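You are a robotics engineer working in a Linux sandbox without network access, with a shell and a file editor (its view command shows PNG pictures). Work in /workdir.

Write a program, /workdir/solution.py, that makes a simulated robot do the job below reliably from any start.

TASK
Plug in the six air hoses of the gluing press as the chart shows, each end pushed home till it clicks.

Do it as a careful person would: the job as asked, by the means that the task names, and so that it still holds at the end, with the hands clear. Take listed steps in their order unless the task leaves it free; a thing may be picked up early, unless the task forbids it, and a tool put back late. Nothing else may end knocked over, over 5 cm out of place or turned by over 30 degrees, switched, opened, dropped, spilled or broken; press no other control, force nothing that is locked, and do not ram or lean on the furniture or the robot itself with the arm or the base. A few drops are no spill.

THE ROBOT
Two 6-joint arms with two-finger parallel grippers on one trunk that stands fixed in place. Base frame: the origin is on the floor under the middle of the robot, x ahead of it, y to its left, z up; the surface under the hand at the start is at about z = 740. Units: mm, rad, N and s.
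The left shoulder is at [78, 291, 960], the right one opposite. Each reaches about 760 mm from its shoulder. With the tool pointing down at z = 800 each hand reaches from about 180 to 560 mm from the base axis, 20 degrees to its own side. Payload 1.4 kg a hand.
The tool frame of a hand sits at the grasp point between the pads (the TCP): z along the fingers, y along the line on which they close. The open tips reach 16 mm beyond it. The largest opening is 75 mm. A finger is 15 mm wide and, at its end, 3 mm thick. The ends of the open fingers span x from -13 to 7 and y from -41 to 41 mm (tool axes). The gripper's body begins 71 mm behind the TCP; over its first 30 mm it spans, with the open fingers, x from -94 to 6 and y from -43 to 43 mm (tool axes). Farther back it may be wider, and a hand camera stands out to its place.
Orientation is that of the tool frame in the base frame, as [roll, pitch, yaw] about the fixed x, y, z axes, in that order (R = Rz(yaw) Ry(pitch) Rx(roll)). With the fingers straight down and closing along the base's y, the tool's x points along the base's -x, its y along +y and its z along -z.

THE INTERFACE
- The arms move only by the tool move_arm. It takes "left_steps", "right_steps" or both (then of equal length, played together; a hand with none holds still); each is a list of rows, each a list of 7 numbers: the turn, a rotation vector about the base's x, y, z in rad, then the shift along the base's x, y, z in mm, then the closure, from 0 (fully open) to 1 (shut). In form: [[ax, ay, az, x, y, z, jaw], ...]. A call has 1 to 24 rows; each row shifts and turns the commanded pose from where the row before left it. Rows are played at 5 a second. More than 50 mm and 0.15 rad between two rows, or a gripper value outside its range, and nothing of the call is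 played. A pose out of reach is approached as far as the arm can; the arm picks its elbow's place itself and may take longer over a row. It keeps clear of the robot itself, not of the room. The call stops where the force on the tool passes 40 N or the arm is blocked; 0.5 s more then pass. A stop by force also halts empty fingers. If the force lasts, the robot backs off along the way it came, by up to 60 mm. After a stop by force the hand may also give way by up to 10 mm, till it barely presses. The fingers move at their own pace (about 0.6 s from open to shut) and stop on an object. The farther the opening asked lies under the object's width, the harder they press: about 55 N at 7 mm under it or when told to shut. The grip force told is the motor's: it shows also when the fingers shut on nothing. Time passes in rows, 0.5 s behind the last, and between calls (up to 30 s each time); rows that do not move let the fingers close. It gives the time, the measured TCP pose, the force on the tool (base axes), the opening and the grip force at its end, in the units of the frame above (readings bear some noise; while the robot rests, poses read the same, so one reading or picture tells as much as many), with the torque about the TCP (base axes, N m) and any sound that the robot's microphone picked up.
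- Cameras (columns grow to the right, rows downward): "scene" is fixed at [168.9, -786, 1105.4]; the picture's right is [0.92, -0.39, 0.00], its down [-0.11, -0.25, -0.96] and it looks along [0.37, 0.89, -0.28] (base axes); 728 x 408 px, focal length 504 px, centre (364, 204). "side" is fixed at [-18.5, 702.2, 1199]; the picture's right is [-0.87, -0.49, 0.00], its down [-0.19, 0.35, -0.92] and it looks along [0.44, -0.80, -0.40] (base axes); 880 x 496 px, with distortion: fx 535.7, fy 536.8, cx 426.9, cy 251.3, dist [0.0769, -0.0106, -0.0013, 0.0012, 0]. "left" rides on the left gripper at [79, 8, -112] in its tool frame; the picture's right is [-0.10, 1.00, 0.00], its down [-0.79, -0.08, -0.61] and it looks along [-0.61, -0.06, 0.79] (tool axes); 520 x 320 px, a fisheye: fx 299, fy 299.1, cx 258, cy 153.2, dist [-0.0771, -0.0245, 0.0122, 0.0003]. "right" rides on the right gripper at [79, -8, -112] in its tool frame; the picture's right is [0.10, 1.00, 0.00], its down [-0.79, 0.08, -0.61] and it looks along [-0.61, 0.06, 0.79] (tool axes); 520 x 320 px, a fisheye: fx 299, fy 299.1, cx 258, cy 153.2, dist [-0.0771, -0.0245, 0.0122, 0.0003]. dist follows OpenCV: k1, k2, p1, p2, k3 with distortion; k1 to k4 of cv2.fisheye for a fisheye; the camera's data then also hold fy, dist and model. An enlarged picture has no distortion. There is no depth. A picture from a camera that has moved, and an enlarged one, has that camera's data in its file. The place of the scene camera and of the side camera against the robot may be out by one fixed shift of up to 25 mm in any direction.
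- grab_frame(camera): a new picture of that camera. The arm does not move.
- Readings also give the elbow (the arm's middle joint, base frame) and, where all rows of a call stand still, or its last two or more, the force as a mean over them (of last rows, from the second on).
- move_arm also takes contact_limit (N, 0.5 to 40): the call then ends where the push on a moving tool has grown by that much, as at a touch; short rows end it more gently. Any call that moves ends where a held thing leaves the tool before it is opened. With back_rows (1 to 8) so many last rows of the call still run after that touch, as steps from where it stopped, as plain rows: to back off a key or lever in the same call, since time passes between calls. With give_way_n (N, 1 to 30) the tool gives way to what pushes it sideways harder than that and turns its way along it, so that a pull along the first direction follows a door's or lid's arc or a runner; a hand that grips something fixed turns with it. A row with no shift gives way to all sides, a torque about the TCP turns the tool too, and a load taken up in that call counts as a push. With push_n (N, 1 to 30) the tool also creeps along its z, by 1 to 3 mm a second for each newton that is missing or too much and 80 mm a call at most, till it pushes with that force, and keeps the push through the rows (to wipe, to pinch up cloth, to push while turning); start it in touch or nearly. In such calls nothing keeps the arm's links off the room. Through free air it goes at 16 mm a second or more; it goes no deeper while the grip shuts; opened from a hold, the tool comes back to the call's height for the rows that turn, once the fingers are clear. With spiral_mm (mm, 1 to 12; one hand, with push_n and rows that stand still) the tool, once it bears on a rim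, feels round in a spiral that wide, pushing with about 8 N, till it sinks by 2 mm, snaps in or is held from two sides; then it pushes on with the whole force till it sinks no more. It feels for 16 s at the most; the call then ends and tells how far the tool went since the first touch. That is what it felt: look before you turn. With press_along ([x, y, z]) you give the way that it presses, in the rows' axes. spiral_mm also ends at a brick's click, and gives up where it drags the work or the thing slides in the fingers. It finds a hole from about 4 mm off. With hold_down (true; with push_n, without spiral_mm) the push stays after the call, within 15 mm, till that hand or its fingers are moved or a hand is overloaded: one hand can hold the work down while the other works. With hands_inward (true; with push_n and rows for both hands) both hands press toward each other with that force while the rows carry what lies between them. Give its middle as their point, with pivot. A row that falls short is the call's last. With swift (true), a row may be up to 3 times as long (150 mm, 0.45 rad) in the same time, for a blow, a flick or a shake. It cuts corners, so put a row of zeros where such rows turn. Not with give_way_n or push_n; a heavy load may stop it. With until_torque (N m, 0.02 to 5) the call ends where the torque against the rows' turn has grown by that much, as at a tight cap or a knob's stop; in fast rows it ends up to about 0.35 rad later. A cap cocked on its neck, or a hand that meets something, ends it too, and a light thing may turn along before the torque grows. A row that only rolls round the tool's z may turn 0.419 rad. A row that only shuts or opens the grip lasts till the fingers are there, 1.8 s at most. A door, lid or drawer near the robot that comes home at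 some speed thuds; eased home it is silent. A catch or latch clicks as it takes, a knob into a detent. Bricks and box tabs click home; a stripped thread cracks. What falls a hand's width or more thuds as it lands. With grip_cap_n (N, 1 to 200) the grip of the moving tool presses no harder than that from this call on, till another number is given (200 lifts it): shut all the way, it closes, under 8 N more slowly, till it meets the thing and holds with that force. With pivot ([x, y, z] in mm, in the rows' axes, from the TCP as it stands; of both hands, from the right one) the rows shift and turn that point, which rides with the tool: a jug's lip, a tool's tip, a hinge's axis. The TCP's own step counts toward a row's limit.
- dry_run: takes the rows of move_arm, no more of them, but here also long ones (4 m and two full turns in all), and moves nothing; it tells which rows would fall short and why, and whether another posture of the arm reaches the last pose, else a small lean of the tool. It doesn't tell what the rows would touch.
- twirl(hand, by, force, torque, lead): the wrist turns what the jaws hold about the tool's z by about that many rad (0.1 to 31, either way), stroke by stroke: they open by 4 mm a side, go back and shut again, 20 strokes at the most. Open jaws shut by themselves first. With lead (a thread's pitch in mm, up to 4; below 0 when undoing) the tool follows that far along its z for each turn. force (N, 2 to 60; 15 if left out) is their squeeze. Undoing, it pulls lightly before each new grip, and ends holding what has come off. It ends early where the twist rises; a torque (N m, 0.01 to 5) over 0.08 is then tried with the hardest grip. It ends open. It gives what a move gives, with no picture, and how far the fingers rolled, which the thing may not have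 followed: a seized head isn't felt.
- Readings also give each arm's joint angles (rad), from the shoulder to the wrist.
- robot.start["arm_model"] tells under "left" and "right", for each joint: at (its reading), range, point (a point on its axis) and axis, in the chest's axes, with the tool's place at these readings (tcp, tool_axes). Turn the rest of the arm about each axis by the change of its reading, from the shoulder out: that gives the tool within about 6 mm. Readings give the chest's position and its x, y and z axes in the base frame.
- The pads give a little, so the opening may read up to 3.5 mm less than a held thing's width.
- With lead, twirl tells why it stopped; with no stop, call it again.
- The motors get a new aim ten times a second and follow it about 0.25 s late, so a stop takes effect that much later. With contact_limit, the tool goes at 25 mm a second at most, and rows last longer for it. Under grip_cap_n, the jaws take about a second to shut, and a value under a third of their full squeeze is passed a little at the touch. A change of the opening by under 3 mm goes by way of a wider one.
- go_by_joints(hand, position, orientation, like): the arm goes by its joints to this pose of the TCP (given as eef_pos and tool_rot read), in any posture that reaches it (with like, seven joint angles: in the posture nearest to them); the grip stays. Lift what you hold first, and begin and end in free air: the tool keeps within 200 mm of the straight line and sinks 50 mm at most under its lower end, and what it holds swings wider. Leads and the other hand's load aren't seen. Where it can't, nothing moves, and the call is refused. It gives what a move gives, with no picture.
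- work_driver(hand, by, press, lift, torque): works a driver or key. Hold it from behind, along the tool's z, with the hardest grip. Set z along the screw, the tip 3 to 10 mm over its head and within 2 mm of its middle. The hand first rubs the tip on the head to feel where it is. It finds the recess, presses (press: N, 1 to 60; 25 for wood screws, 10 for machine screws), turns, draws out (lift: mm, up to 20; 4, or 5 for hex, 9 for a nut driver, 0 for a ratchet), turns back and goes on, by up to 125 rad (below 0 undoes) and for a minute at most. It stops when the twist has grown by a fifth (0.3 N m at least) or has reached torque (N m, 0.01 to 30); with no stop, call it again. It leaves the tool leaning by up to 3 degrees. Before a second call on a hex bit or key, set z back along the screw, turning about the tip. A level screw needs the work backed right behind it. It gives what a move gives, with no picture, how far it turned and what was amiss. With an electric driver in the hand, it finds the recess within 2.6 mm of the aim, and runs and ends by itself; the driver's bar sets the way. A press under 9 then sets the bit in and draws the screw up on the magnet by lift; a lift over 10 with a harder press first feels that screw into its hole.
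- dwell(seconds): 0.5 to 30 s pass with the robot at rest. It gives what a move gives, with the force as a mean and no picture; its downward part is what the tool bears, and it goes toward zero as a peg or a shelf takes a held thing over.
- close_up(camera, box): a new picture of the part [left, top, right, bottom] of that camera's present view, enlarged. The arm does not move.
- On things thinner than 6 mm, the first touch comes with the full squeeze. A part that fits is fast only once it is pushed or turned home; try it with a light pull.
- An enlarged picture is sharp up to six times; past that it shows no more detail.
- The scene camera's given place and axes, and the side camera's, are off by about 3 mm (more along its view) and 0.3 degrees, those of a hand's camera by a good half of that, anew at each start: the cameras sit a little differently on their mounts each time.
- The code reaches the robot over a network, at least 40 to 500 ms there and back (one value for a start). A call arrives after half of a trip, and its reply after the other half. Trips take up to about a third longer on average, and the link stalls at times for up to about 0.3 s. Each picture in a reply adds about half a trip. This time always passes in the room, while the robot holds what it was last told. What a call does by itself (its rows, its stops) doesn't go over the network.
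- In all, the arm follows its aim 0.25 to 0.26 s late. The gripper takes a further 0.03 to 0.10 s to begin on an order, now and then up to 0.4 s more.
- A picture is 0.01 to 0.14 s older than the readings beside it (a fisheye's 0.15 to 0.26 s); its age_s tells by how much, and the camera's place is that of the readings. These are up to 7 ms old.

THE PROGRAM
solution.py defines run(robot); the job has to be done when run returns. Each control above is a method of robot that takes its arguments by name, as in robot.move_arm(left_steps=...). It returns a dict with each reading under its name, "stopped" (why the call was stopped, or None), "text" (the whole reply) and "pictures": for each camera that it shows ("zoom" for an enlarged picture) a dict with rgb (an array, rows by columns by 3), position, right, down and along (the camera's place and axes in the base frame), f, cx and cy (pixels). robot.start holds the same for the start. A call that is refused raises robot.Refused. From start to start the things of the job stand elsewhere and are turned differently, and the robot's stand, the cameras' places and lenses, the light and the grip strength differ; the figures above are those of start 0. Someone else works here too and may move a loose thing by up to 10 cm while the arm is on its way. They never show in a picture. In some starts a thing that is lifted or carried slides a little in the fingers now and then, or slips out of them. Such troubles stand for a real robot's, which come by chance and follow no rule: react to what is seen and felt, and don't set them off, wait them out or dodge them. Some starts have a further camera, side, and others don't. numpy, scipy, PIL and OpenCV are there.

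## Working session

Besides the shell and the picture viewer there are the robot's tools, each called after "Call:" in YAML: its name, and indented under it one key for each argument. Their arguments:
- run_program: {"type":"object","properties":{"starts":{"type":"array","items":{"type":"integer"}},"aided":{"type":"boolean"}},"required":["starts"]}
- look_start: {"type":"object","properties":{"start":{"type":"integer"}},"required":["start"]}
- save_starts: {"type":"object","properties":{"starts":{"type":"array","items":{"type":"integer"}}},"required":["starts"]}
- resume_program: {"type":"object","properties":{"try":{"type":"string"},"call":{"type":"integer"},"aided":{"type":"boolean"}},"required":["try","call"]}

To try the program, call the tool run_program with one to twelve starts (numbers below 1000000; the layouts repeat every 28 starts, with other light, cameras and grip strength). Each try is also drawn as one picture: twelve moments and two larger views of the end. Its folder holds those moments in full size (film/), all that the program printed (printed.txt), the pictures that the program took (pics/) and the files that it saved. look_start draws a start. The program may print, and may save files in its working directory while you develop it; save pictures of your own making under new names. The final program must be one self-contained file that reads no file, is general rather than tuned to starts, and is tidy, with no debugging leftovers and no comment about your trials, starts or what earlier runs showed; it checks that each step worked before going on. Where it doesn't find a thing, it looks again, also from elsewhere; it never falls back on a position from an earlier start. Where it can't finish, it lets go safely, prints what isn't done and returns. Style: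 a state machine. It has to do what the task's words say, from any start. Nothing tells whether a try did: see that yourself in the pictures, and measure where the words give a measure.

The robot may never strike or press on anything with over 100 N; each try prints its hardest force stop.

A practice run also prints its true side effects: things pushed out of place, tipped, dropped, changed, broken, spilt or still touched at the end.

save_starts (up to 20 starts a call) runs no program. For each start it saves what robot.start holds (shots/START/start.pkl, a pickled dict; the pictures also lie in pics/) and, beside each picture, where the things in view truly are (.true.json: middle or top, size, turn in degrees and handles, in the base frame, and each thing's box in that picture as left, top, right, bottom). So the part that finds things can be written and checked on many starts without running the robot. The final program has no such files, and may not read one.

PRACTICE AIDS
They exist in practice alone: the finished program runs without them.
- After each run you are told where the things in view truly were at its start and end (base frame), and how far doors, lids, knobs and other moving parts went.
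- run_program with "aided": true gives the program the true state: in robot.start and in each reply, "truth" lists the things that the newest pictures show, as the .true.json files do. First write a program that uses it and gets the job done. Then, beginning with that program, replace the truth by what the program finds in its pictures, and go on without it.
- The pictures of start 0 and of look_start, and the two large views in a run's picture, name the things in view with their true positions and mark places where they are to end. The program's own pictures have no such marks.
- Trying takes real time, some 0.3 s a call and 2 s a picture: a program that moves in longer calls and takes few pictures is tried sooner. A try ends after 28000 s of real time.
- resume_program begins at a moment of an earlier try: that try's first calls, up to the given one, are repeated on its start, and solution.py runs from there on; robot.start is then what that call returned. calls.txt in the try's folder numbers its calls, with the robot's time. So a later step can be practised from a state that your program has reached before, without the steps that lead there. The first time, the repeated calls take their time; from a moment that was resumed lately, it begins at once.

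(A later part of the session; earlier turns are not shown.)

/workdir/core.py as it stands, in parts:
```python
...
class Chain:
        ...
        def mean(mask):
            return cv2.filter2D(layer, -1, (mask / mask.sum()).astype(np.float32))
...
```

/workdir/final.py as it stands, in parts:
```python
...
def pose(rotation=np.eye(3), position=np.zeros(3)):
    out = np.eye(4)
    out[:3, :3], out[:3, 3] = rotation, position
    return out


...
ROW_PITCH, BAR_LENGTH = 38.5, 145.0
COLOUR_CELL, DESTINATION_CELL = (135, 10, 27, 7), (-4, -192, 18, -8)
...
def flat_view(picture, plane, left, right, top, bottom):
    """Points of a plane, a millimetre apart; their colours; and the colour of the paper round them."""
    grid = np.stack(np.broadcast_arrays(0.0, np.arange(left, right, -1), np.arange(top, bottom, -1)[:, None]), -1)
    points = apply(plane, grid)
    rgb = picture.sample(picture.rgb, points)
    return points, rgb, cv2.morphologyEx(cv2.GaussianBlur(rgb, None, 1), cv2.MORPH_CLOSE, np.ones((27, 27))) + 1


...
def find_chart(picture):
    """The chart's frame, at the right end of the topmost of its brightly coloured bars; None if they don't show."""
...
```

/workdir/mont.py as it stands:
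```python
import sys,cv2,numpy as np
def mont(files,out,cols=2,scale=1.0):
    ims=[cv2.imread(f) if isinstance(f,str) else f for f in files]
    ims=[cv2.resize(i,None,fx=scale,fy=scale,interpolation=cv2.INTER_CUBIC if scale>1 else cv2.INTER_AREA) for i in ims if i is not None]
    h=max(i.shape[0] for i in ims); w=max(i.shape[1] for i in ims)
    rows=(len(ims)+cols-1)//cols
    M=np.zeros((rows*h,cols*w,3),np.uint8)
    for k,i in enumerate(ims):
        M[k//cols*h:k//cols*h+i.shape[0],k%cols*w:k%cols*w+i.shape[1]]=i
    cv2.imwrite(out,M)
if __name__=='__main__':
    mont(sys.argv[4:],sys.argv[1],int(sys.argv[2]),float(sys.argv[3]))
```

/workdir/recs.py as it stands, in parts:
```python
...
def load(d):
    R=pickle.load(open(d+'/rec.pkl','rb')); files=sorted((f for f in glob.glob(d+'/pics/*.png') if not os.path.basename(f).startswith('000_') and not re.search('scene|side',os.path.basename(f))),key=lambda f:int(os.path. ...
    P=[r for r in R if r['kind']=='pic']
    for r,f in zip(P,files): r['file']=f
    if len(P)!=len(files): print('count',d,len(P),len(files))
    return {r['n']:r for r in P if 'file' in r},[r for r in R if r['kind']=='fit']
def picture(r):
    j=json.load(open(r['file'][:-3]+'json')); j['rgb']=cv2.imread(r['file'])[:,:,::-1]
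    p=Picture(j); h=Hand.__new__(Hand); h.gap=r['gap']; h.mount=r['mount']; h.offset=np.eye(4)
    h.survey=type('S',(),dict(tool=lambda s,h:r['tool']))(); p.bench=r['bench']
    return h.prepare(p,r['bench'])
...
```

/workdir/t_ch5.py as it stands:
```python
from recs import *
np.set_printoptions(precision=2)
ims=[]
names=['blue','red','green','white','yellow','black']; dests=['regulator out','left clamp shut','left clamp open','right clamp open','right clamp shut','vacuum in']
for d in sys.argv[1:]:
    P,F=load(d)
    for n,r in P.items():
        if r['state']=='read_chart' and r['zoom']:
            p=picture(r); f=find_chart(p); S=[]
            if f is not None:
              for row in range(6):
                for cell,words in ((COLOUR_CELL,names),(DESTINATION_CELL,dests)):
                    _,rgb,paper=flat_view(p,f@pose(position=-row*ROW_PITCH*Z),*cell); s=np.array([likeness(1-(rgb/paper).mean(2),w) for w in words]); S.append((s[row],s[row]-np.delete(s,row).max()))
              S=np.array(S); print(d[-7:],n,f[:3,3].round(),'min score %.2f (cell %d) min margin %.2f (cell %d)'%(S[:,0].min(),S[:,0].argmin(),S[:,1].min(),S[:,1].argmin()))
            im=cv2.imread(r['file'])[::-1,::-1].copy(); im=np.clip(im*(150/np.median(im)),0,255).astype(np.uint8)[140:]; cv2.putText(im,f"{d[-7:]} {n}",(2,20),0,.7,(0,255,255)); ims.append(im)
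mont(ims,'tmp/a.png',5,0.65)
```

Call:
run_program:
  starts: [9,10,11,12,13,14,15,16,17,18,19,22]

```text
start 9: the program ran to its end; ended at 104 s after 41 calls; force stops 0; side effects: none; picture: runs/025_start9/film.png
truly, at the start (base frame, mm): yellow air hose middle [310.0, 268.0, 743.0]; yellow hose plug middle [424.0, 332.0, 747.0], turned -73.0 degrees; yellow hose plug middle [440.0, 280.0, 747.0], turned -73.0 degrees; blue air hose middle [322.0, 174.0, 743.0]; blue hose plug middle [453.0, 167.0, 747.0], turned -105.0 degrees; blue hose plug middle [439.0, 115.0, 747.0], turned -105.0 degrees; green air hose middle [321.0, 32.0, 744.0]; green hose plug middle [445.0, 57.0, 747.0], turned -88.0 degrees; green hose plug middle [451.0, 6.0, 747.0], turned -95.0 degrees; black air hose middle [339.0, -18.0, 743.0]; black hose plug middle [466.0, -59.0, 747.0], turned -117.0 degrees; black hose plug middle [434.0, -101.0, 747.0], turned -111.0 degrees; red air hose middle [332.0, -201.0, 743.0]; red hose plug middle [454.0, -183.0, 747.0], turned -82.0 degrees; red hose plug middle [462.0, -236.0, 747.0], turned -82.0 degrees; white air hose middle [259.0, -248.0, 743.0]
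truly, at the end (base frame, mm): yellow air hose middle [310.0, 268.0, 743.0]; yellow hose plug middle [424.0, 332.0, 747.0], turned -73.0 degrees; yellow hose plug middle [440.0, 280.0, 747.0], turned -73.0 degrees; blue air hose middle [322.0, 174.0, 743.0]; blue hose plug middle [453.0, 167.0, 747.0], turned -105.0 degrees; blue hose plug middle [439.0, 115.0, 747.0], turned -105.0 degrees; green air hose middle [321.0, 32.0, 744.0]; green hose plug middle [445.0, 57.0, 747.0], turned -88.0 degrees; green hose plug middle [451.0, 6.0, 747.0], turned -95.0 degrees; black air hose middle [339.0, -18.0, 743.0]; black hose plug middle [466.0, -59.0, 747.0], turned -117.0 degrees; black hose plug middle [434.0, -101.0, 747.0], turned -111.0 degrees; red air hose middle [332.0, -201.0, 743.0]; red hose plug middle [454.0, -183.0, 747.0], turned -82.0 degrees; red hose plug middle [462.0, -236.0, 747.0], turned -82.0 degrees; white air hose middle [259.0, -248.0, 743.0]
102.5 ['black', 'blue', 'green', 'white', 'red', 'yellow'] True

start 10: the program ran to its end; ended at 54 s after 17 calls; force stops 0; side effects: none; picture: runs/025_start10/film.png
truly, at the start (base frame, mm): yellow air hose middle [286.0, 237.0, 744.0]; yellow hose plug middle [380.0, 330.0, 747.0], turned -57.0 degrees; yellow hose plug middle [406.0, 281.0, 747.0], turned -58.0 degrees; blue air hose middle [279.0, 151.0, 744.0]; blue hose plug middle [397.0, 189.0, 747.0], turned -85.0 degrees; blue hose plug middle [415.0, 142.0, 747.0], turned -83.0 degrees; green air hose middle [355.0, 9.0, 743.0]; green hose plug middle [469.0, 72.0, 747.0], turned -73.0 degrees; green hose plug middle [485.0, 20.0, 747.0], turned -73.0 degrees; black air hose middle [365.0, -108.0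, 743.0]; black hose plug middle [489.0, -70.0, 747.0], turned -85.0 degrees; black hose plug middle [494.0, -123.0, 747.0], turned -85.0 degrees; red air hose middle [353.0, -189.0, 743.0]; red hose plug middle [481.0, -163.0, 747.0], turned -91.0 degrees; red hose plug middle [480.0, -217.0, 747.0], turned -91.0 degrees; white air hose middle [307.0, -355.0, 743.0]
truly, at the end (base frame, mm): yellow air hose middle [286.0, 237.0, 744.0]; yellow hose plug middle [380.0, 330.0, 747.0], turned -57.0 degrees; yellow hose plug middle [406.0, 281.0, 747.0], turned -58.0 degrees; blue air hose middle [279.0, 151.0, 744.0]; blue hose plug middle [397.0, 189.0, 747.0], turned -85.0 degrees; blue hose plug middle [415.0, 142.0, 747.0], turned -83.0 degrees; green air hose middle [355.0, 9.0, 743.0]; green hose plug middle [469.0, 72.0, 747.0], turned -73.0 degrees; green hose plug middle [485.0, 20.0, 747.0], turned -73.0 degrees; black air hose middle [365.0, -108.0, 743.0]; black hose plug middle [489.0, -70.0, 747.0], turned -85.0 degrees; black hose plug middle [494.0, -123.0, 747.0], turned -85.0 degrees; red air hose middle [353.0, -189.0, 743.0]; red hose plug middle [481.0, -163.0, 747.0], turned -91.0 degrees; red hose plug middle [480.0, -217.0, 747.0], turned -91.0 degrees; white air hose middle [307.0, -355.0, 743.0]
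53.1 ['black', 'blue', 'green', 'white', 'red', 'yellow'] True

start 11: the program ran to its end; ended at 61 s after 22 calls; force stops 0; side effects: none; picture: runs/025_start11/film.png
truly, at the start (base frame, mm): yellow air hose middle [362.0, 349.0, 743.0]; yellow hose plug middle [488.0, 315.0, 747.0], turned -117.0 degrees; yellow hose plug middle [463.0, 267.0, 747.0], turned -117.0 degrees; blue air hose middle [348.0, 148.0, 744.0]; blue hose plug middle [469.0, 198.0, 747.0], turned -78.0 degrees; blue hose plug middle [479.0, 145.0, 747.0], turned -79.0 degrees; green air hose middle [357.0, 91.0, 744.0]; green hose plug middle [481.0, 64.0, 747.0], turned -110.0 degrees; green hose plug middle [471.0, 30.0, 747.0], turned -112.0 degrees; black air hose middle [343.0, 0.0, 743.0]; black hose plug middle [469.0, -32.0, 747.0], turned -116.0 degrees; black hose plug middle [446.0, -81.0, 747.0], turned -116.0 degrees; red air hose middle [318.0, -123.0, 743.0]; red hose plug middle [442.0, -164.0, 747.0], turned -121.0 degrees; red hose plug middle [414.0, -211.0, 747.0], turned -121.0 degrees; white air hose middle [299.0, -237.0, 743.0]
truly, at the end (base frame, mm): yellow air hose middle [362.0, 349.0, 743.0]; yellow hose plug middle [488.0, 315.0, 747.0], turned -117.0 degrees; yellow hose plug middle [463.0, 267.0, 747.0], turned -117.0 degrees; blue air hose middle [348.0, 148.0, 744.0]; blue hose plug middle [469.0, 198.0, 747.0], turned -78.0 degrees; blue hose plug middle [479.0, 145.0, 747.0], turned -79.0 degrees; green air hose middle [357.0, 91.0, 744.0]; green hose plug middle [481.0, 64.0, 747.0], turned -110.0 degrees; green hose plug middle [471.0, 30.0, 747.0], turned -112.0 degrees; black air hose middle [343.0, 0.0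, 743.0]; black hose plug middle [469.0, -32.0, 747.0], turned -116.0 degrees; black hose plug middle [446.0, -81.0, 747.0], turned -116.0 degrees; red air hose middle [318.0, -123.0, 743.0]; red hose plug middle [442.0, -164.0, 747.0], turned -121.0 degrees; red hose plug middle [414.0, -211.0, 747.0], turned -121.0 degrees; white air hose middle [299.0, -237.0, 743.0]
60.8 ['black', 'blue', 'green', 'white', 'red', 'yellow'] True

start 12: the program ran to its end; ended at 57 s after 18 calls; force stops 0; side effects: none; picture: runs/025_start12/film.png
truly, at the start (base frame, mm): yellow air hose middle [305.0, 351.0, 743.0]; yellow hose plug middle [433.0, 322.0, 747.0], turned -115.0 degrees; yellow hose plug middle [410.0, 273.0, 747.0], turned -115.0 degrees; blue air hose middle [259.0, 208.0, 743.0]; blue hose plug middle [381.0, 162.0, 747.0], turned -123.0 degrees; blue hose plug middle [352.0, 117.0, 747.0], turned -123.0 degrees; green air hose middle [365.0, 139.0, 745.0]; green hose plug middle [491.0, 152.0, 747.0], turned -93.0 degrees; green hose plug middle [488.0, 98.0, 747.0], turned -93.0 degrees; black air hose middle [337.0, 20.0, 743.0]; black hose plug middle [464.0, 51.0, 747.0], turned -88.0 degrees; black hose plug middle [466.0, -3.0, 747.0], turned -88.0 degrees; red air hose middle [351.0, -151.0, 743.0]; red hose plug middle [476.0, -188.0, 747.0], turned -118.0 degrees; red hose plug middle [451.0, -235.0, 747.0], turned -118.0 degrees; white air hose middle [308.0, -337.0, 743.0]
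truly, at the end (base frame, mm): yellow air hose middle [305.0, 351.0, 743.0]; yellow hose plug middle [433.0, 322.0, 747.0], turned -115.0 degrees; yellow hose plug middle [410.0, 273.0, 747.0], turned -115.0 degrees; blue air hose middle [259.0, 208.0, 743.0]; blue hose plug middle [381.0, 162.0, 747.0], turned -123.0 degrees; blue hose plug middle [352.0, 117.0, 747.0], turned -123.0 degrees; green air hose middle [365.0, 139.0, 745.0]; green hose plug middle [491.0, 152.0, 747.0], turned -93.0 degrees; green hose plug middle [488.0, 98.0, 747.0], turned -93.0 degrees; black air hose middle [337.0, 20.0, 743.0]; black hose plug middle [464.0, 51.0, 747.0], turned -88.0 degrees; black hose plug middle [466.0, -3.0, 747.0], turned -88.0 degrees; red air hose middle [351.0, -151.0, 743.0]; red hose plug middle [476.0, -188.0, 747.0], turned -118.0 degrees; red hose plug middle [451.0, -235.0, 747.0], turned -118.0 degrees; white air hose middle [308.0, -337.0, 743.0]
56.7 ['black', 'blue', 'green', 'white', 'red', 'yellow'] True

start 13: the program ran to its end; ended at 59 s after 18 calls; force stops 0; side effects: none; picture: runs/025_start13/film.png
truly, at the start (base frame, mm): yellow air hose middle [333.0, 319.0, 743.0]; yellow hose plug middle [462.0, 296.0, 747.0], turned -112.0 degrees; yellow hose plug middle [442.0, 246.0, 747.0], turned -112.0 degrees; blue air hose middle [316.0, 203.0, 743.0]; blue hose plug middle [446.0, 195.0, 747.0], turned -106.0 degrees; blue hose plug middle [432.0, 143.0, 747.0], turned -106.0 degrees; green air hose middle [341.0, 75.0, 743.0]; green hose plug middle [472.0, 76.0, 747.0], turned -102.0 degrees; green hose plug middle [461.0, 23.0, 747.0], turned -102.0 degrees; black air hose middle [354.0,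 -30.0, 743.0]; black hose plug middle [481.0, -60.0, 747.0], turned -115.0 degrees; black hose plug middle [458.0, -109.0, 747.0], turned -115.0 degrees; red air hose middle [306.0, -211.0, 743.0]; red hose plug middle [430.0, -170.0, 747.0], turned -84.0 degrees; red hose plug middle [436.0, -224.0, 747.0], turned -84.0 degrees; white air hose middle [334.0, -366.0, 743.0]
truly, at the end (base frame, mm): yellow air hose middle [333.0, 319.0, 743.0]; yellow hose plug middle [462.0, 296.0, 747.0], turned -112.0 degrees; yellow hose plug middle [442.0, 246.0, 747.0], turned -112.0 degrees; blue air hose middle [316.0, 203.0, 743.0]; blue hose plug middle [446.0, 195.0, 747.0], turned -106.0 degrees; blue hose plug middle [432.0, 143.0, 747.0], turned -106.0 degrees; green air hose middle [341.0, 75.0, 743.0]; green hose plug middle [472.0, 76.0, 747.0], turned -102.0 degrees; green hose plug middle [461.0, 23.0, 747.0], turned -102.0 degrees; black air hose middle [354.0, -30.0, 743.0]; black hose plug middle [481.0, -60.0, 747.0], turned -115.0 degrees; black hose plug middle [458.0, -109.0, 747.0], turned -115.0 degrees; red air hose middle [306.0, -211.0, 743.0]; red hose plug middle [430.0, -170.0, 747.0], turned -84.0 degrees; red hose plug middle [436.0, -224.0, 747.0], turned -84.0 degrees; white air hose middle [334.0, -366.0, 743.0]
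58.3 ['black', 'blue', 'green', 'white', 'red', 'yellow'] True

start 14: the program ran to its end; ended at 56 s after 18 calls; force stops 0; side effects: none; picture: runs/025_start14/film.png
truly, at the start (base frame, mm): yellow air hose middle [359.0, 259.0, 743.0]; yellow hose plug middle [461.0, 341.0, 747.0], turned -63.0 degrees; yellow hose plug middle [485.0, 292.0, 747.0], turned -63.0 degrees; blue air hose middle [264.0, 150.0, 744.0]; blue hose plug middle [390.0, 200.0, 747.0], turned -77.0 degrees; blue hose plug middle [386.0, 159.0, 747.0], turned -74.0 degrees; green air hose middle [318.0, 98.0, 743.0]; green hose plug middle [446.0, 105.0, 747.0], turned -96.0 degrees; green hose plug middle [441.0, 51.0, 747.0], turned -99.0 degrees; black air hose middle [336.0, 1.0, 743.0]; black hose plug middle [466.0, -14.0, 747.0], turned -108.0 degrees; black hose plug middle [448.0, -65.0, 747.0], turned -108.0 degrees; red air hose middle [296.0, -233.0, 743.0]; red hose plug middle [413.0, -179.0, 747.0], turned -75.0 degrees; red hose plug middle [428.0, -231.0, 747.0], turned -75.0 degrees; white air hose middle [290.0, -326.0, 743.0]
truly, at the end (base frame, mm): yellow air hose middle [359.0, 259.0, 743.0]; yellow hose plug middle [461.0, 341.0, 747.0], turned -63.0 degrees; yellow hose plug middle [485.0, 292.0, 747.0], turned -63.0 degrees; blue air hose middle [264.0, 150.0, 744.0]; blue hose plug middle [390.0, 200.0, 747.0], turned -77.0 degrees; blue hose plug middle [386.0, 159.0, 747.0], turned -74.0 degrees; green air hose middle [318.0, 98.0, 743.0]; green hose plug middle [446.0, 105.0, 747.0], turned -96.0 degrees; green hose plug middle [441.0, 51.0, 747.0], turned -99.0 degrees; black air hose middle [336.0, 1.0, 743.0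]; black hose plug middle [466.0, -14.0, 747.0], turned -108.0 degrees; black hose plug middle [448.0, -65.0, 747.0], turned -108.0 degrees; red air hose middle [296.0, -233.0, 743.0]; red hose plug middle [413.0, -179.0, 747.0], turned -75.0 degrees; red hose plug middle [428.0, -231.0, 747.0], turned -75.0 degrees; white air hose middle [290.0, -326.0, 743.0]
55.1 ['black', 'blue', 'green', 'white', 'red', 'yellow'] True

start 15: the program ran to its end; ended at 82 s after 32 calls; force stops 0; side effects: none; picture: runs/025_start15/film.png
truly, at the start (base frame, mm): yellow air hose middle [282.0, 342.0, 743.0]; yellow hose plug middle [402.0, 290.0, 747.0], turned -125.0 degrees; yellow hose plug middle [371.0, 246.0, 747.0], turned -125.0 degrees; blue air hose middle [358.0, 177.0, 743.0]; blue hose plug middle [488.0, 192.0, 747.0], turned -95.0 degrees; blue hose plug middle [483.0, 138.0, 747.0], turned -95.0 degrees; green air hose middle [314.0, 32.0, 743.0]; green hose plug middle [429.0, 95.0, 747.0], turned -73.0 degrees; green hose plug middle [444.0, 43.0, 747.0], turned -73.0 degrees; black air hose middle [327.0, -67.0, 743.0]; black hose plug middle [444.0, -8.0, 747.0], turned -75.0 degrees; black hose plug middle [458.0, -60.0, 747.0], turned -75.0 degrees; red air hose middle [333.0, -175.0, 743.0]; red hose plug middle [460.0, -146.0, 747.0], turned -89.0 degrees; red hose plug middle [461.0, -200.0, 747.0], turned -89.0 degrees; white air hose middle [321.0, -297.0, 743.0]
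truly, at the end (base frame, mm): yellow air hose middle [282.0, 342.0, 743.0]; yellow hose plug middle [402.0, 290.0, 747.0], turned -125.0 degrees; yellow hose plug middle [371.0, 246.0, 747.0], turned -125.0 degrees; blue air hose middle [358.0, 177.0, 743.0]; blue hose plug middle [488.0, 192.0, 747.0], turned -95.0 degrees; blue hose plug middle [483.0, 138.0, 747.0], turned -95.0 degrees; green air hose middle [314.0, 32.0, 743.0]; green hose plug middle [429.0, 95.0, 747.0], turned -73.0 degrees; green hose plug middle [444.0, 43.0, 747.0], turned -73.0 degrees; black air hose middle [327.0, -67.0, 743.0]; black hose plug middle [444.0, -8.0, 747.0], turned -75.0 degrees; black hose plug middle [458.0, -60.0, 747.0], turned -75.0 degrees; red air hose middle [333.0, -175.0, 743.0]; red hose plug middle [460.0, -146.0, 747.0], turned -89.0 degrees; red hose plug middle [461.0, -200.0, 747.0], turned -89.0 degrees; white air hose middle [321.0, -297.0, 743.0]
81.1 ['black', 'blue', 'green', 'white', 'red', 'yellow'] True

start 16: the program ran to its end; ended at 55 s after 17 calls; force stops 0; side effects: none; picture: runs/025_start16/film.png
truly, at the start (base frame, mm): yellow air hose middle [287.0, 261.0, 743.0]; yellow hose plug middle [402.0, 322.0, 747.0], turned -74.0 degrees; yellow hose plug middle [417.0, 270.0, 747.0], turned -74.0 degrees; blue air hose middle [361.0, 189.0, 743.0]; blue hose plug middle [487.0, 226.0, 747.0], turned -84.0 degrees; blue hose plug middle [490.0, 173.0, 747.0], turned -89.0 degrees; green air hose middle [354.0, 95.0, 746.0]; green hose plug middle [481.0, 99.0, 747.0], turned 100.0 degrees; green hose plug middle [471.0, 63.0, 748.0], turned 65.0 degrees; black air hose middle [365.0, 50.0, 743.0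]; black hose plug middle [490.0, 11.0, 747.0], turned -121.0 degrees; black hose plug middle [463.0, -36.0, 747.0], turned -120.0 degrees; red air hose middle [333.0, -214.0, 743.0]; red hose plug middle [453.0, -162.0, 747.0], turned -79.0 degrees; red hose plug middle [464.0, -215.0, 747.0], turned -79.0 degrees; white air hose middle [364.0, -368.0, 743.0]
truly, at the end (base frame, mm): yellow air hose middle [287.0, 261.0, 743.0]; yellow hose plug middle [402.0, 322.0, 747.0], turned -74.0 degrees; yellow hose plug middle [417.0, 270.0, 747.0], turned -74.0 degrees; blue air hose middle [361.0, 189.0, 743.0]; blue hose plug middle [487.0, 226.0, 747.0], turned -84.0 degrees; blue hose plug middle [490.0, 173.0, 747.0], turned -89.0 degrees; green air hose middle [354.0, 95.0, 746.0]; green hose plug middle [481.0, 99.0, 747.0], turned 100.0 degrees; green hose plug middle [471.0, 63.0, 748.0], turned 65.0 degrees; black air hose middle [365.0, 50.0, 743.0]; black hose plug middle [490.0, 11.0, 747.0], turned -121.0 degrees; black hose plug middle [463.0, -36.0, 747.0], turned -120.0 degrees; red air hose middle [333.0, -214.0, 743.0]; red hose plug middle [453.0, -162.0, 747.0], turned -79.0 degrees; red hose plug middle [464.0, -215.0, 747.0], turned -79.0 degrees; white air hose middle [364.0, -368.0, 743.0]
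54.4 ['black', 'blue', 'green', 'white', 'yellow', 'red'] True

start 17: the program ran to its end; ended at 59 s after 18 calls; force stops 0; side effects: none; picture: runs/025_start17/film.png
truly, at the start (base frame, mm): yellow air hose middle [275.0, 346.0, 743.0]; yellow hose plug middle [405.0, 328.0, 747.0], turned -110.0 degrees; yellow hose plug middle [386.0, 277.0, 747.0], turned -110.0 degrees; blue air hose middle [327.0, 176.0, 743.0]; blue hose plug middle [452.0, 213.0, 747.0], turned -85.0 degrees; blue hose plug middle [457.0, 160.0, 747.0], turned -85.0 degrees; green air hose middle [301.0, 46.0, 744.0]; green hose plug middle [430.0, 84.0, 747.0], turned -83.0 degrees; green hose plug middle [425.0, 33.0, 747.0], turned -82.0 degrees; black air hose middle [334.0, -11.0, 744.0]; black hose plug middle [463.0, -26.0, 747.0], turned -105.0 degrees; black hose plug middle [447.0, -78.0, 747.0], turned -110.0 degrees; red air hose middle [311.0, -210.0, 743.0]; red hose plug middle [426.0, -150.0, 747.0], turned -74.0 degrees; red hose plug middle [441.0, -202.0, 747.0], turned -74.0 degrees; white air hose middle [333.0, -319.0, 743.0]
truly, at the end (base frame, mm): yellow air hose middle [275.0, 346.0, 743.0]; yellow hose plug middle [405.0, 328.0, 747.0], turned -110.0 degrees; yellow hose plug middle [386.0, 277.0, 747.0], turned -110.0 degrees; blue air hose middle [327.0, 176.0, 743.0]; blue hose plug middle [452.0, 213.0, 747.0], turned -85.0 degrees; blue hose plug middle [457.0, 160.0, 747.0], turned -85.0 degrees; green air hose middle [301.0, 46.0, 744.0]; green hose plug middle [430.0, 84.0, 747.0], turned -83.0 degrees; green hose plug middle [425.0, 33.0, 747.0], turned -82.0 degrees; black air hose middle [334.0, -11.0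, 744.0]; black hose plug middle [463.0, -26.0, 747.0], turned -105.0 degrees; black hose plug middle [447.0, -78.0, 747.0], turned -110.0 degrees; red air hose middle [311.0, -210.0, 743.0]; red hose plug middle [426.0, -150.0, 747.0], turned -74.0 degrees; red hose plug middle [441.0, -202.0, 747.0], turned -74.0 degrees; white air hose middle [333.0, -319.0, 743.0]
58.3 ['black', 'blue', 'green', 'white', 'red', 'yellow'] True

start 18: the program ran to its end; ended at 54 s after 17 calls; force stops 0; side effects: none; picture: runs/025_start18/film.png
truly, at the start (base frame, mm): yellow air hose middle [271.0, 357.0, 744.0]; yellow hose plug middle [391.0, 304.0, 747.0], turned -126.0 degrees; yellow hose plug middle [359.0, 260.0, 747.0], turned -126.0 degrees; blue air hose middle [370.0, 245.0, 743.0]; blue hose plug middle [492.0, 199.0, 747.0], turned -123.0 degrees; blue hose plug middle [463.0, 153.0, 747.0], turned -123.0 degrees; green air hose middle [332.0, 0.0, 743.0]; green hose plug middle [436.0, 79.0, 747.0], turned -65.0 degrees; green hose plug middle [459.0, 30.0, 747.0], turned -65.0 degrees; black air hose middle [323.0, -84.0, 743.0]; black hose plug middle [442.0, -31.0, 747.0], turned -78.0 degrees; black hose plug middle [453.0, -83.0, 747.0], turned -78.0 degrees; red air hose middle [307.0, -205.0, 743.0]; red hose plug middle [433.0, -172.0, 747.0], turned -87.0 degrees; red hose plug middle [436.0, -226.0, 747.0], turned -87.0 degrees; white air hose middle [318.0, -338.0, 743.0]
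truly, at the end (base frame, mm): yellow air hose middle [271.0, 357.0, 744.0]; yellow hose plug middle [391.0, 304.0, 747.0], turned -126.0 degrees; yellow hose plug middle [359.0, 260.0, 747.0], turned -126.0 degrees; blue air hose middle [370.0, 245.0, 743.0]; blue hose plug middle [492.0, 199.0, 747.0], turned -123.0 degrees; blue hose plug middle [463.0, 153.0, 747.0], turned -123.0 degrees; green air hose middle [332.0, 0.0, 743.0]; green hose plug middle [436.0, 79.0, 747.0], turned -65.0 degrees; green hose plug middle [459.0, 30.0, 747.0], turned -65.0 degrees; black air hose middle [323.0, -84.0, 743.0]; black hose plug middle [442.0, -31.0, 747.0], turned -78.0 degrees; black hose plug middle [453.0, -83.0, 747.0], turned -78.0 degrees; red air hose middle [307.0, -205.0, 743.0]; red hose plug middle [433.0, -172.0, 747.0], turned -87.0 degrees; red hose plug middle [436.0, -226.0, 747.0], turned -87.0 degrees; white air hose middle [318.0, -338.0, 743.0]
53.5 ['black', 'blue', 'green', 'white', 'red', 'yellow'] True

start 19: the program ran to its end; ended at 53 s after 17 calls; force stops 0; side effects: none; picture: runs/025_start19/film.png
truly, at the start (base frame, mm): yellow air hose middle [342.0, 243.0, 743.0]; yellow hose plug middle [466.0, 285.0, 747.0], turned -83.0 degrees; yellow hose plug middle [472.0, 232.0, 747.0], turned -83.0 degrees; blue air hose middle [268.0, 175.0, 743.0]; blue hose plug middle [396.0, 201.0, 747.0], turned -91.0 degrees; blue hose plug middle [395.0, 147.0, 747.0], turned -91.0 degrees; green air hose middle [362.0, 69.0, 743.0]; green hose plug middle [490.0, 91.0, 747.0], turned -92.0 degrees; green hose plug middle [488.0, 37.0, 747.0], turned -92.0 degrees; black air hose middle [367.0, -83.0, 743.0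]; black hose plug middle [495.0, -66.0, 747.0], turned -96.0 degrees; black hose plug middle [494.0, -119.0, 747.0], turned -94.0 degrees; red air hose middle [281.0, -93.0, 744.0]; red hose plug middle [411.0, -77.0, 747.0], turned -101.0 degrees; red hose plug middle [401.0, -154.0, 747.0], turned -103.0 degrees; white air hose middle [268.0, -258.0, 743.0]
truly, at the end (base frame, mm): yellow air hose middle [342.0, 243.0, 743.0]; yellow hose plug middle [466.0, 285.0, 747.0], turned -83.0 degrees; yellow hose plug middle [472.0, 232.0, 747.0], turned -83.0 degrees; blue air hose middle [268.0, 175.0, 743.0]; blue hose plug middle [396.0, 201.0, 747.0], turned -91.0 degrees; blue hose plug middle [395.0, 147.0, 747.0], turned -91.0 degrees; green air hose middle [362.0, 69.0, 743.0]; green hose plug middle [490.0, 91.0, 747.0], turned -92.0 degrees; green hose plug middle [488.0, 37.0, 747.0], turned -92.0 degrees; black air hose middle [367.0, -83.0, 743.0]; black hose plug middle [495.0, -66.0, 747.0], turned -96.0 degrees; black hose plug middle [494.0, -119.0, 747.0], turned -94.0 degrees; red air hose middle [281.0, -93.0, 744.0]; red hose plug middle [411.0, -77.0, 747.0], turned -101.0 degrees; red hose plug middle [401.0, -154.0, 747.0], turned -103.0 degrees; white air hose middle [268.0, -258.0, 743.0]
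52.3 ['black', 'blue', 'green', 'white', 'red', 'yellow'] True

start 22: the program ran to its end; ended at 56 s after 18 calls; force stops 0; side effects: none; picture: runs/025_start22/film.png
truly, at the start (base frame, mm): yellow air hose middle [266.0, 296.0, 743.0]; yellow hose plug middle [391.0, 334.0, 747.0], turned -85.0 degrees; yellow hose plug middle [396.0, 280.0, 747.0], turned -85.0 degrees; blue air hose middle [266.0, 138.0, 743.0]; blue hose plug middle [396.0, 157.0, 747.0], turned -94.0 degrees; blue hose plug middle [392.0, 103.0, 747.0], turned -94.0 degrees; green air hose middle [354.0, 79.0, 743.0]; green hose plug middle [485.0, 104.0, 747.0], turned -121.0 degrees; green hose plug middle [458.0, 57.0, 747.0], turned -121.0 degrees; black air hose middle [368.0, -26.0, 743.0]; black hose plug middle [496.0, -4.0, 747.0], turned -92.0 degrees; black hose plug middle [495.0, -58.0, 747.0], turned -92.0 degrees; red air hose middle [359.0, -122.0, 743.0]; red hose plug middle [489.0, -127.0, 747.0], turned -104.0 degrees; red hose plug middle [476.0, -180.0, 747.0], turned -104.0 degrees; white air hose middle [318.0, -298.0, 743.0]
truly, at the end (base frame, mm): yellow air hose middle [266.0, 296.0, 743.0]; yellow hose plug middle [391.0, 334.0, 747.0], turned -85.0 degrees; yellow hose plug middle [396.0, 280.0, 747.0], turned -85.0 degrees; blue air hose middle [266.0, 138.0, 743.0]; blue hose plug middle [396.0, 157.0, 747.0], turned -94.0 degrees; blue hose plug middle [392.0, 103.0, 747.0], turned -94.0 degrees; green air hose middle [354.0, 79.0, 743.0]; green hose plug middle [485.0, 104.0, 747.0], turned -121.0 degrees; green hose plug middle [458.0, 57.0, 747.0], turned -121.0 degrees; black air hose middle [368.0, -26.0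, 743.0]; black hose plug middle [496.0, -4.0, 747.0], turned -92.0 degrees; black hose plug middle [495.0, -58.0, 747.0], turned -92.0 degrees; red air hose middle [359.0, -122.0, 743.0]; red hose plug middle [489.0, -127.0, 747.0], turned -104.0 degrees; red hose plug middle [476.0, -180.0, 747.0], turned -104.0 degrees; white air hose middle [318.0, -298.0, 743.0]
55.7 ['black', 'blue', 'green', 'white', 'red', 'yellow'] True
```

```bash
cd /workdir; for s in 9 11 15; do echo == $s; grep -A60 READ_CHART runs/025_start$s/log.txt | grep -v look| cut -c1-100 | sed 's/F \[.*//' ; done; grep "found.*yellow\|found.* red" runs/025_start16/log.txt; python3 t_ch5.py runs/025_*
```

```text
== 9
READ_CHART None None try 0 t=49 n=14 
   15 61s r 11 [  1.1 -47.8  -0.4 -25.9 231.3 188.4] at [-238.6   -0.5  371. ] 
  chart 17 [ 238.6 -127.9  266. ]
  chart 18 [ 233.  -127.1  267.1]
  rows 18 {0: ('blue', 'regulator out'), 1: ('red', 'left clamp shut'), 2: ('green', 'left clamp ope
   19 66s r 6 [  -0.3   -0.7   -0.8    3.8 -110.3   -0.7] at [-232.7 -111.5  370.8] 
  chart 21 [ 239.4 -128.4  267.2]
  chart 22 [ 237.1 -127.9  268. ]
  rows 22 {0: ('blue', 'regulator out'), 1: ('red', 'left clamp shut'), 2: ('green', 'left clamp ope
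   23 73s r 12 [  -1.3   42.6    0.8  -15.7 -293.8 -153.2] at [-249.7 -398.5  219.5] 
   24 76s l 12 [  -1.   -43.3   -1.    13.3 -291.4  151.3] at [-237.4  107.7  367.7] 
  chart 26 [ 245.3 -124.6  257.7]
  chart 27 [ 240.7 -123.1  259.7]
  rows 27 {0: ('blue', 'regulator out'), 1: ('red', 'left clamp shut'), 2: ('green', 'left clamp ope
   28 82s l 12 [   0.6   42.5    1.2  -10.5  295.7 -149. ] at [-249.1  401.   220.3] 
   29 86s r 14 [  1.8 -47.2  -0.5  12.9 404.8 103. ] at [-237.2   -0.5  321.3] 
  chart 31 [ 235.4 -127.1  267. ]
  chart 32 [ 232.5 -126.4  267.2]
  rows 32 {0: ('blue', 'regulator out'), 1: ('red', 'left clamp shut'), 2: ('green', 'left clamp ope
   33 92s r 6 [  -0.2   -0.9   -0.3    2.4 -110.3   -1.1] at [-234.6 -111.7  319.3] 
  chart 35 [ 238.9 -128.1  267.6]
  chart 36 [ 233.8 -128.   268.6]
  rows 36 {0: ('blue', 'regulator out'), 1: ('red', 'left clamp shut'), 2: ('green', 'left clamp ope
   37 98s r 11 [  -1.5   48.2    0.5  -13.7 -293.9 -101.8] at [-248.8 -397.8  217.6] 
   38 101s l 11 [  -0.5  -48.    -1.1   11.4 -293.7  100.9] at [-236.9  109.2  320.3] 
  chart 40 [ 247.4 -125.2  258.8]
  chart 41 [ 241.3 -123.1  260.1]
  rows 41 {0: ('blue', 'regulator out'), 1: ('red', 'left clamp shut'), 2: ('green', 'left clamp ope
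CHOOSE_HOSE None None try 0 t=102 n=41 
END open [] {}
== 11
READ_CHART None None try 0 t=44 n=14 
   15 56s r 11 [  0.2 -48.9   1.5  -9.6 233.1 188. ] at [-236.9    0.8  370.5] 
  chart 17 [248.7 -66.  268.2]
  chart 18 [245.5 -65.7 268.6]
  rows 18 {0: ('blue', 'regulator out'), 1: ('red', 'left clamp shut'), 2: ('green', 'left clamp ope
   19 60s r 6 [  -0.1   -0.1   -0.7    1.3 -111.2   -0.8] at [-233.3 -112.6  369.5] 
  chart 21 [250.2 -63.7 263.4]
  chart 22 [248.1 -63.6 264.2]
  rows 22 {0: ('blue', 'regulator out'), 1: ('red', 'left clamp shut'), 2: ('green', 'left clamp ope
CHOOSE_HOSE None None try 0 t=61 n=22 
END open [] {}
== 15
READ_CHART None None try 0 t=46 n=14 
   15 57s r 11 [  0.9 -46.1  -0.6 -22.6 232.3 183.3] at [-233.5   -2.2  368.7] 
  chart 17 [ 238.  -126.8  272.2]
  chart 18 [ 234.3 -125.6  273.1]
  rows 18 {0: ('blue', 'regulator out'), 1: ('red', 'left clamp shut'), 2: ('green', 'left clamp ope
   19 62s r 6 [  -0.1   -0.5   -0.2    0.8 -107.6    2.3] at [-234.9 -108.7  369.2] 
  chart 21 [ 238.1 -126.   270.9]
  chart 22 [ 235.2 -125.8  271.8]
  rows 22 {0: ('blue', 'regulator out'), 1: ('red', 'left clamp shut'), 2: ('green', 'left clamp ope
   23 68s r 12 [  -1.3   40.2    0.9   -4.6 -297.4 -149.6] at [-249.8 -399.5  220.9] 
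   24 71s l 12 [  -1.3  -41.3   -1.1   12.3 -295.1  150.8] at [-237.1  110.7  370.1] 
  chart 26 [ 241.9 -123.4  270.6]
  chart 27 [ 236.1 -122.1  273. ]
  rows 27 {0: ('blue', 'regulator out'), 1: ('red', 'left clamp shut'), 2: ('green', 'left clamp ope
   28 76s l 12 [   1.1   41.     0.6  -10.8  295.3 -151.8] at [-249.1  401.3  218.7] 
   29 80s r 14 [  1.6 -45.1  -1.    2.1 405.4  98.5] at [-235.     1.7  320.7] 
  chart 31 [ 235.1 -127.7  273.2]
  chart 32 [ 233.9 -127.2  273.9]
  rows 32 {0: ('blue', 'regulator out'), 1: ('red', 'left clamp shut'), 2: ('green', 'left clamp ope
CHOOSE_HOSE None None try 0 t=81 n=32 
END open [] {}
  found 3 red (-71.0 -145.1 7.0 h18 p0) (-60.7 -195.9 7.0 h15 p0) 
  found 3 yellow (-110.1 280.4 7.0 h16 p0) (-125.2 332.3 7.0 h16 p0) 
  found 6 red (-62.4 -203.0 7.0 h15 p0) (-73.4 -150.5 7.0 h13 p0) 
  found 6 yellow (-110.5 281.0 7.0 h13 p0) (-125.3 333.8 7.0 h15 p0) (-62.4 -273.4 7.0 h-65 p0) (-37.7 -320.2 7.0 h-65 p0) 
  found 10 red (-75.5 -149.8 7.0 h12 p0) 
  found 10 yellow (-108.8 280.0 7.0 h15 p0) (-123.7 329.6 7.0 h15 p0) (-332.4 246.0 7.0 h106 p0) (-146.0 326.6 7.0 h43 p0) 
  found 13 red (-74.9 -150.5 7.0 h10 p0) (-64.2 -203.6 7.0 h10 p0) 
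  found 13 yellow (-130.9 266.9 7.0 h-150 p0) (-75.0 -25.7 7.0 h170 p0) (-35.9 19.0 7.0 h30 p0) (-57.3 71.9 7.0 h56 p0) 
start10 17 [265. -21. 269.] min score 0.89 (cell 4) min margin 0.11 (cell 5)
start11 18 [245. -66. 269.] min score 0.71 (cell 11) min margin 0.11 (cell 7)
start11 22 [248. -64. 264.] min score 0.90 (cell 4) min margin 0.11 (cell 5)
start12 18 [237. -85. 271.] min score 0.91 (cell 8) min margin 0.11 (cell 3)
start13 18 [231. -82. 270.] min score 0.89 (cell 2) min margin 0.11 (cell 3)
start14 18 [234. -49. 274.] min score 0.90 (cell 4) min margin 0.11 (cell 5)
start15 18 [ 234. -126.  273.] min score 0.73 (cell 11) min margin 0.10 (cell 7)
start15 22 [ 235. -126.  272.] min score 0.76 (cell 11) min margin 0.11 (cell 5)
start15 27 [ 236. -122.  273.] min score 0.71 (cell 11) min margin 0.11 (cell 3)
start15 32 [ 234. -127.  274.] min score 0.88 (cell 4) min margin 0.11 (cell 7)
start16 17 [252. 117. 272.] min score 0.88 (cell 8) min margin 0.10 (cell 7)
start17 18 [253.  33. 269.] min score 0.89 (cell 8) min margin 0.11 (cell 3)
start18 17 [239. -33. 268.] min score 0.89 (cell 4) min margin 0.11 (cell 5)
start19 17 [253. -47. 262.] min score 0.90 (cell 4) min margin 0.10 (cell 3)
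start22 18 [247.  -5. 273.] min score 0.90 (cell 8) min margin 0.11 (cell 7)
_start9 18 [ 233. -127.  267.] min score 0.74 (cell 11) min margin 0.11 (cell 7)
_start9 22 [ 237. -128.  268.] min score 0.66 (cell 11) min margin 0.11 (cell 3)
_start9 27 [ 241. -123.  260.] min score 0.73 (cell 11) min margin 0.12 (cell 3)
_start9 32 [ 232. -126.  267.] min score 0.72 (cell 11) min margin 0.10 (cell 9)
_start9 36 [ 234. -128.  269.] min score 0.81 (cell 11) min margin 0.11 (cell 3)
_start9 41 [ 241. -123.  260.] min score 0.90 (cell 8) min margin 0.11 (cell 7)
```

View /workdir/tmp/a.png

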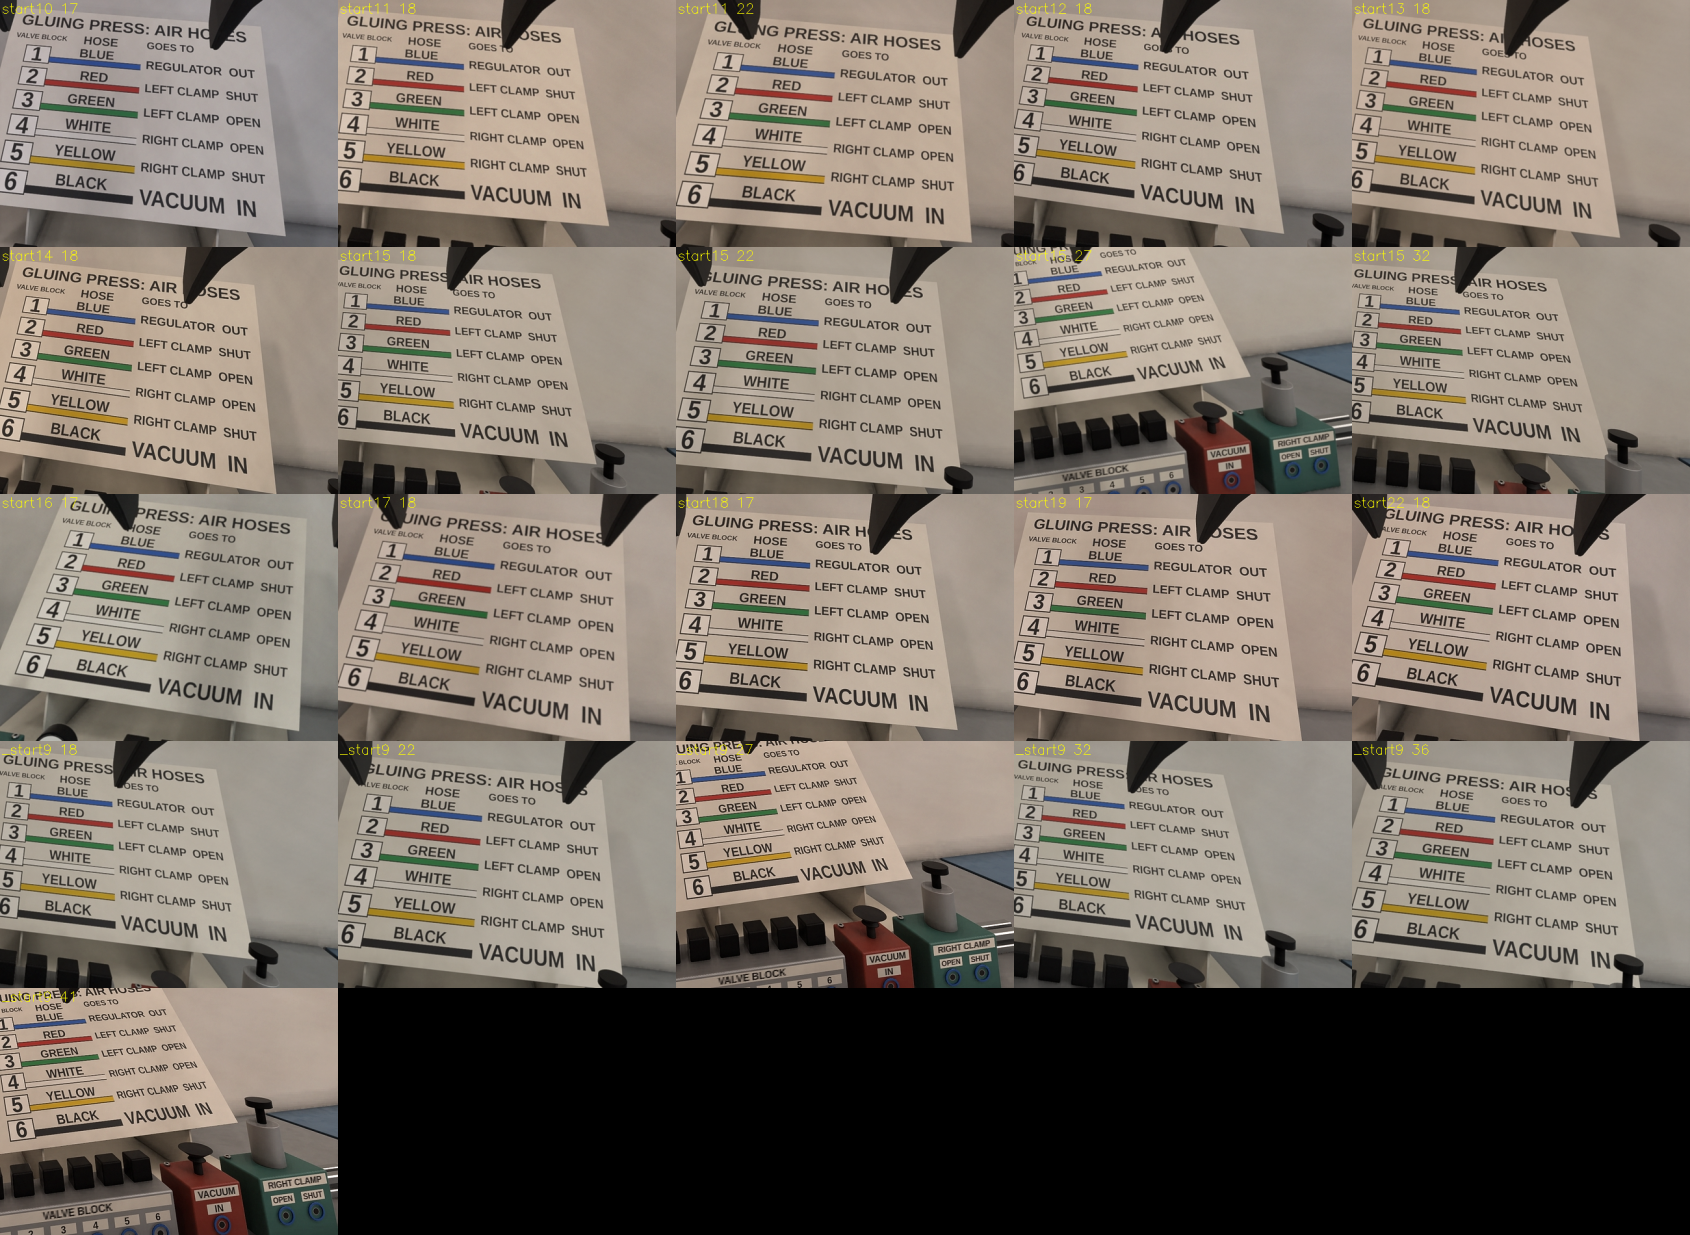

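```bash
cd /workdir; cat > t_ch6.py <<'E'
from recs import *
ims=[]
for d,ns in (('runs/025_start11',(18,22)),('runs/025_start15',(18,22,27,32)),('runs/025_start9',(18,22,27,36)),('runs/024_start9',(18,38))):
    P,F=load(d)
    for n in ns:
        p=picture(P[n]); f=find_chart(p)
        _,rgb,paper=flat_view(p,f@pose(position=-5*ROW_PITCH*Z),*DESTINATION_CELL); ink=1-(rgb/paper).mean(2)
        ims.append(cv2.copyMakeBorder(np.clip(np.r_[rgb[:,:,::-1]*1.3,np.dstack([ink*300]*3)],0,255).astype(np.uint8),2,2,2,2,0,value=(0,0,255)))
mont(ims,'tmp/a.png',3,2.5)
E
python3 t_ch6.py
```

```text
(no output)
```

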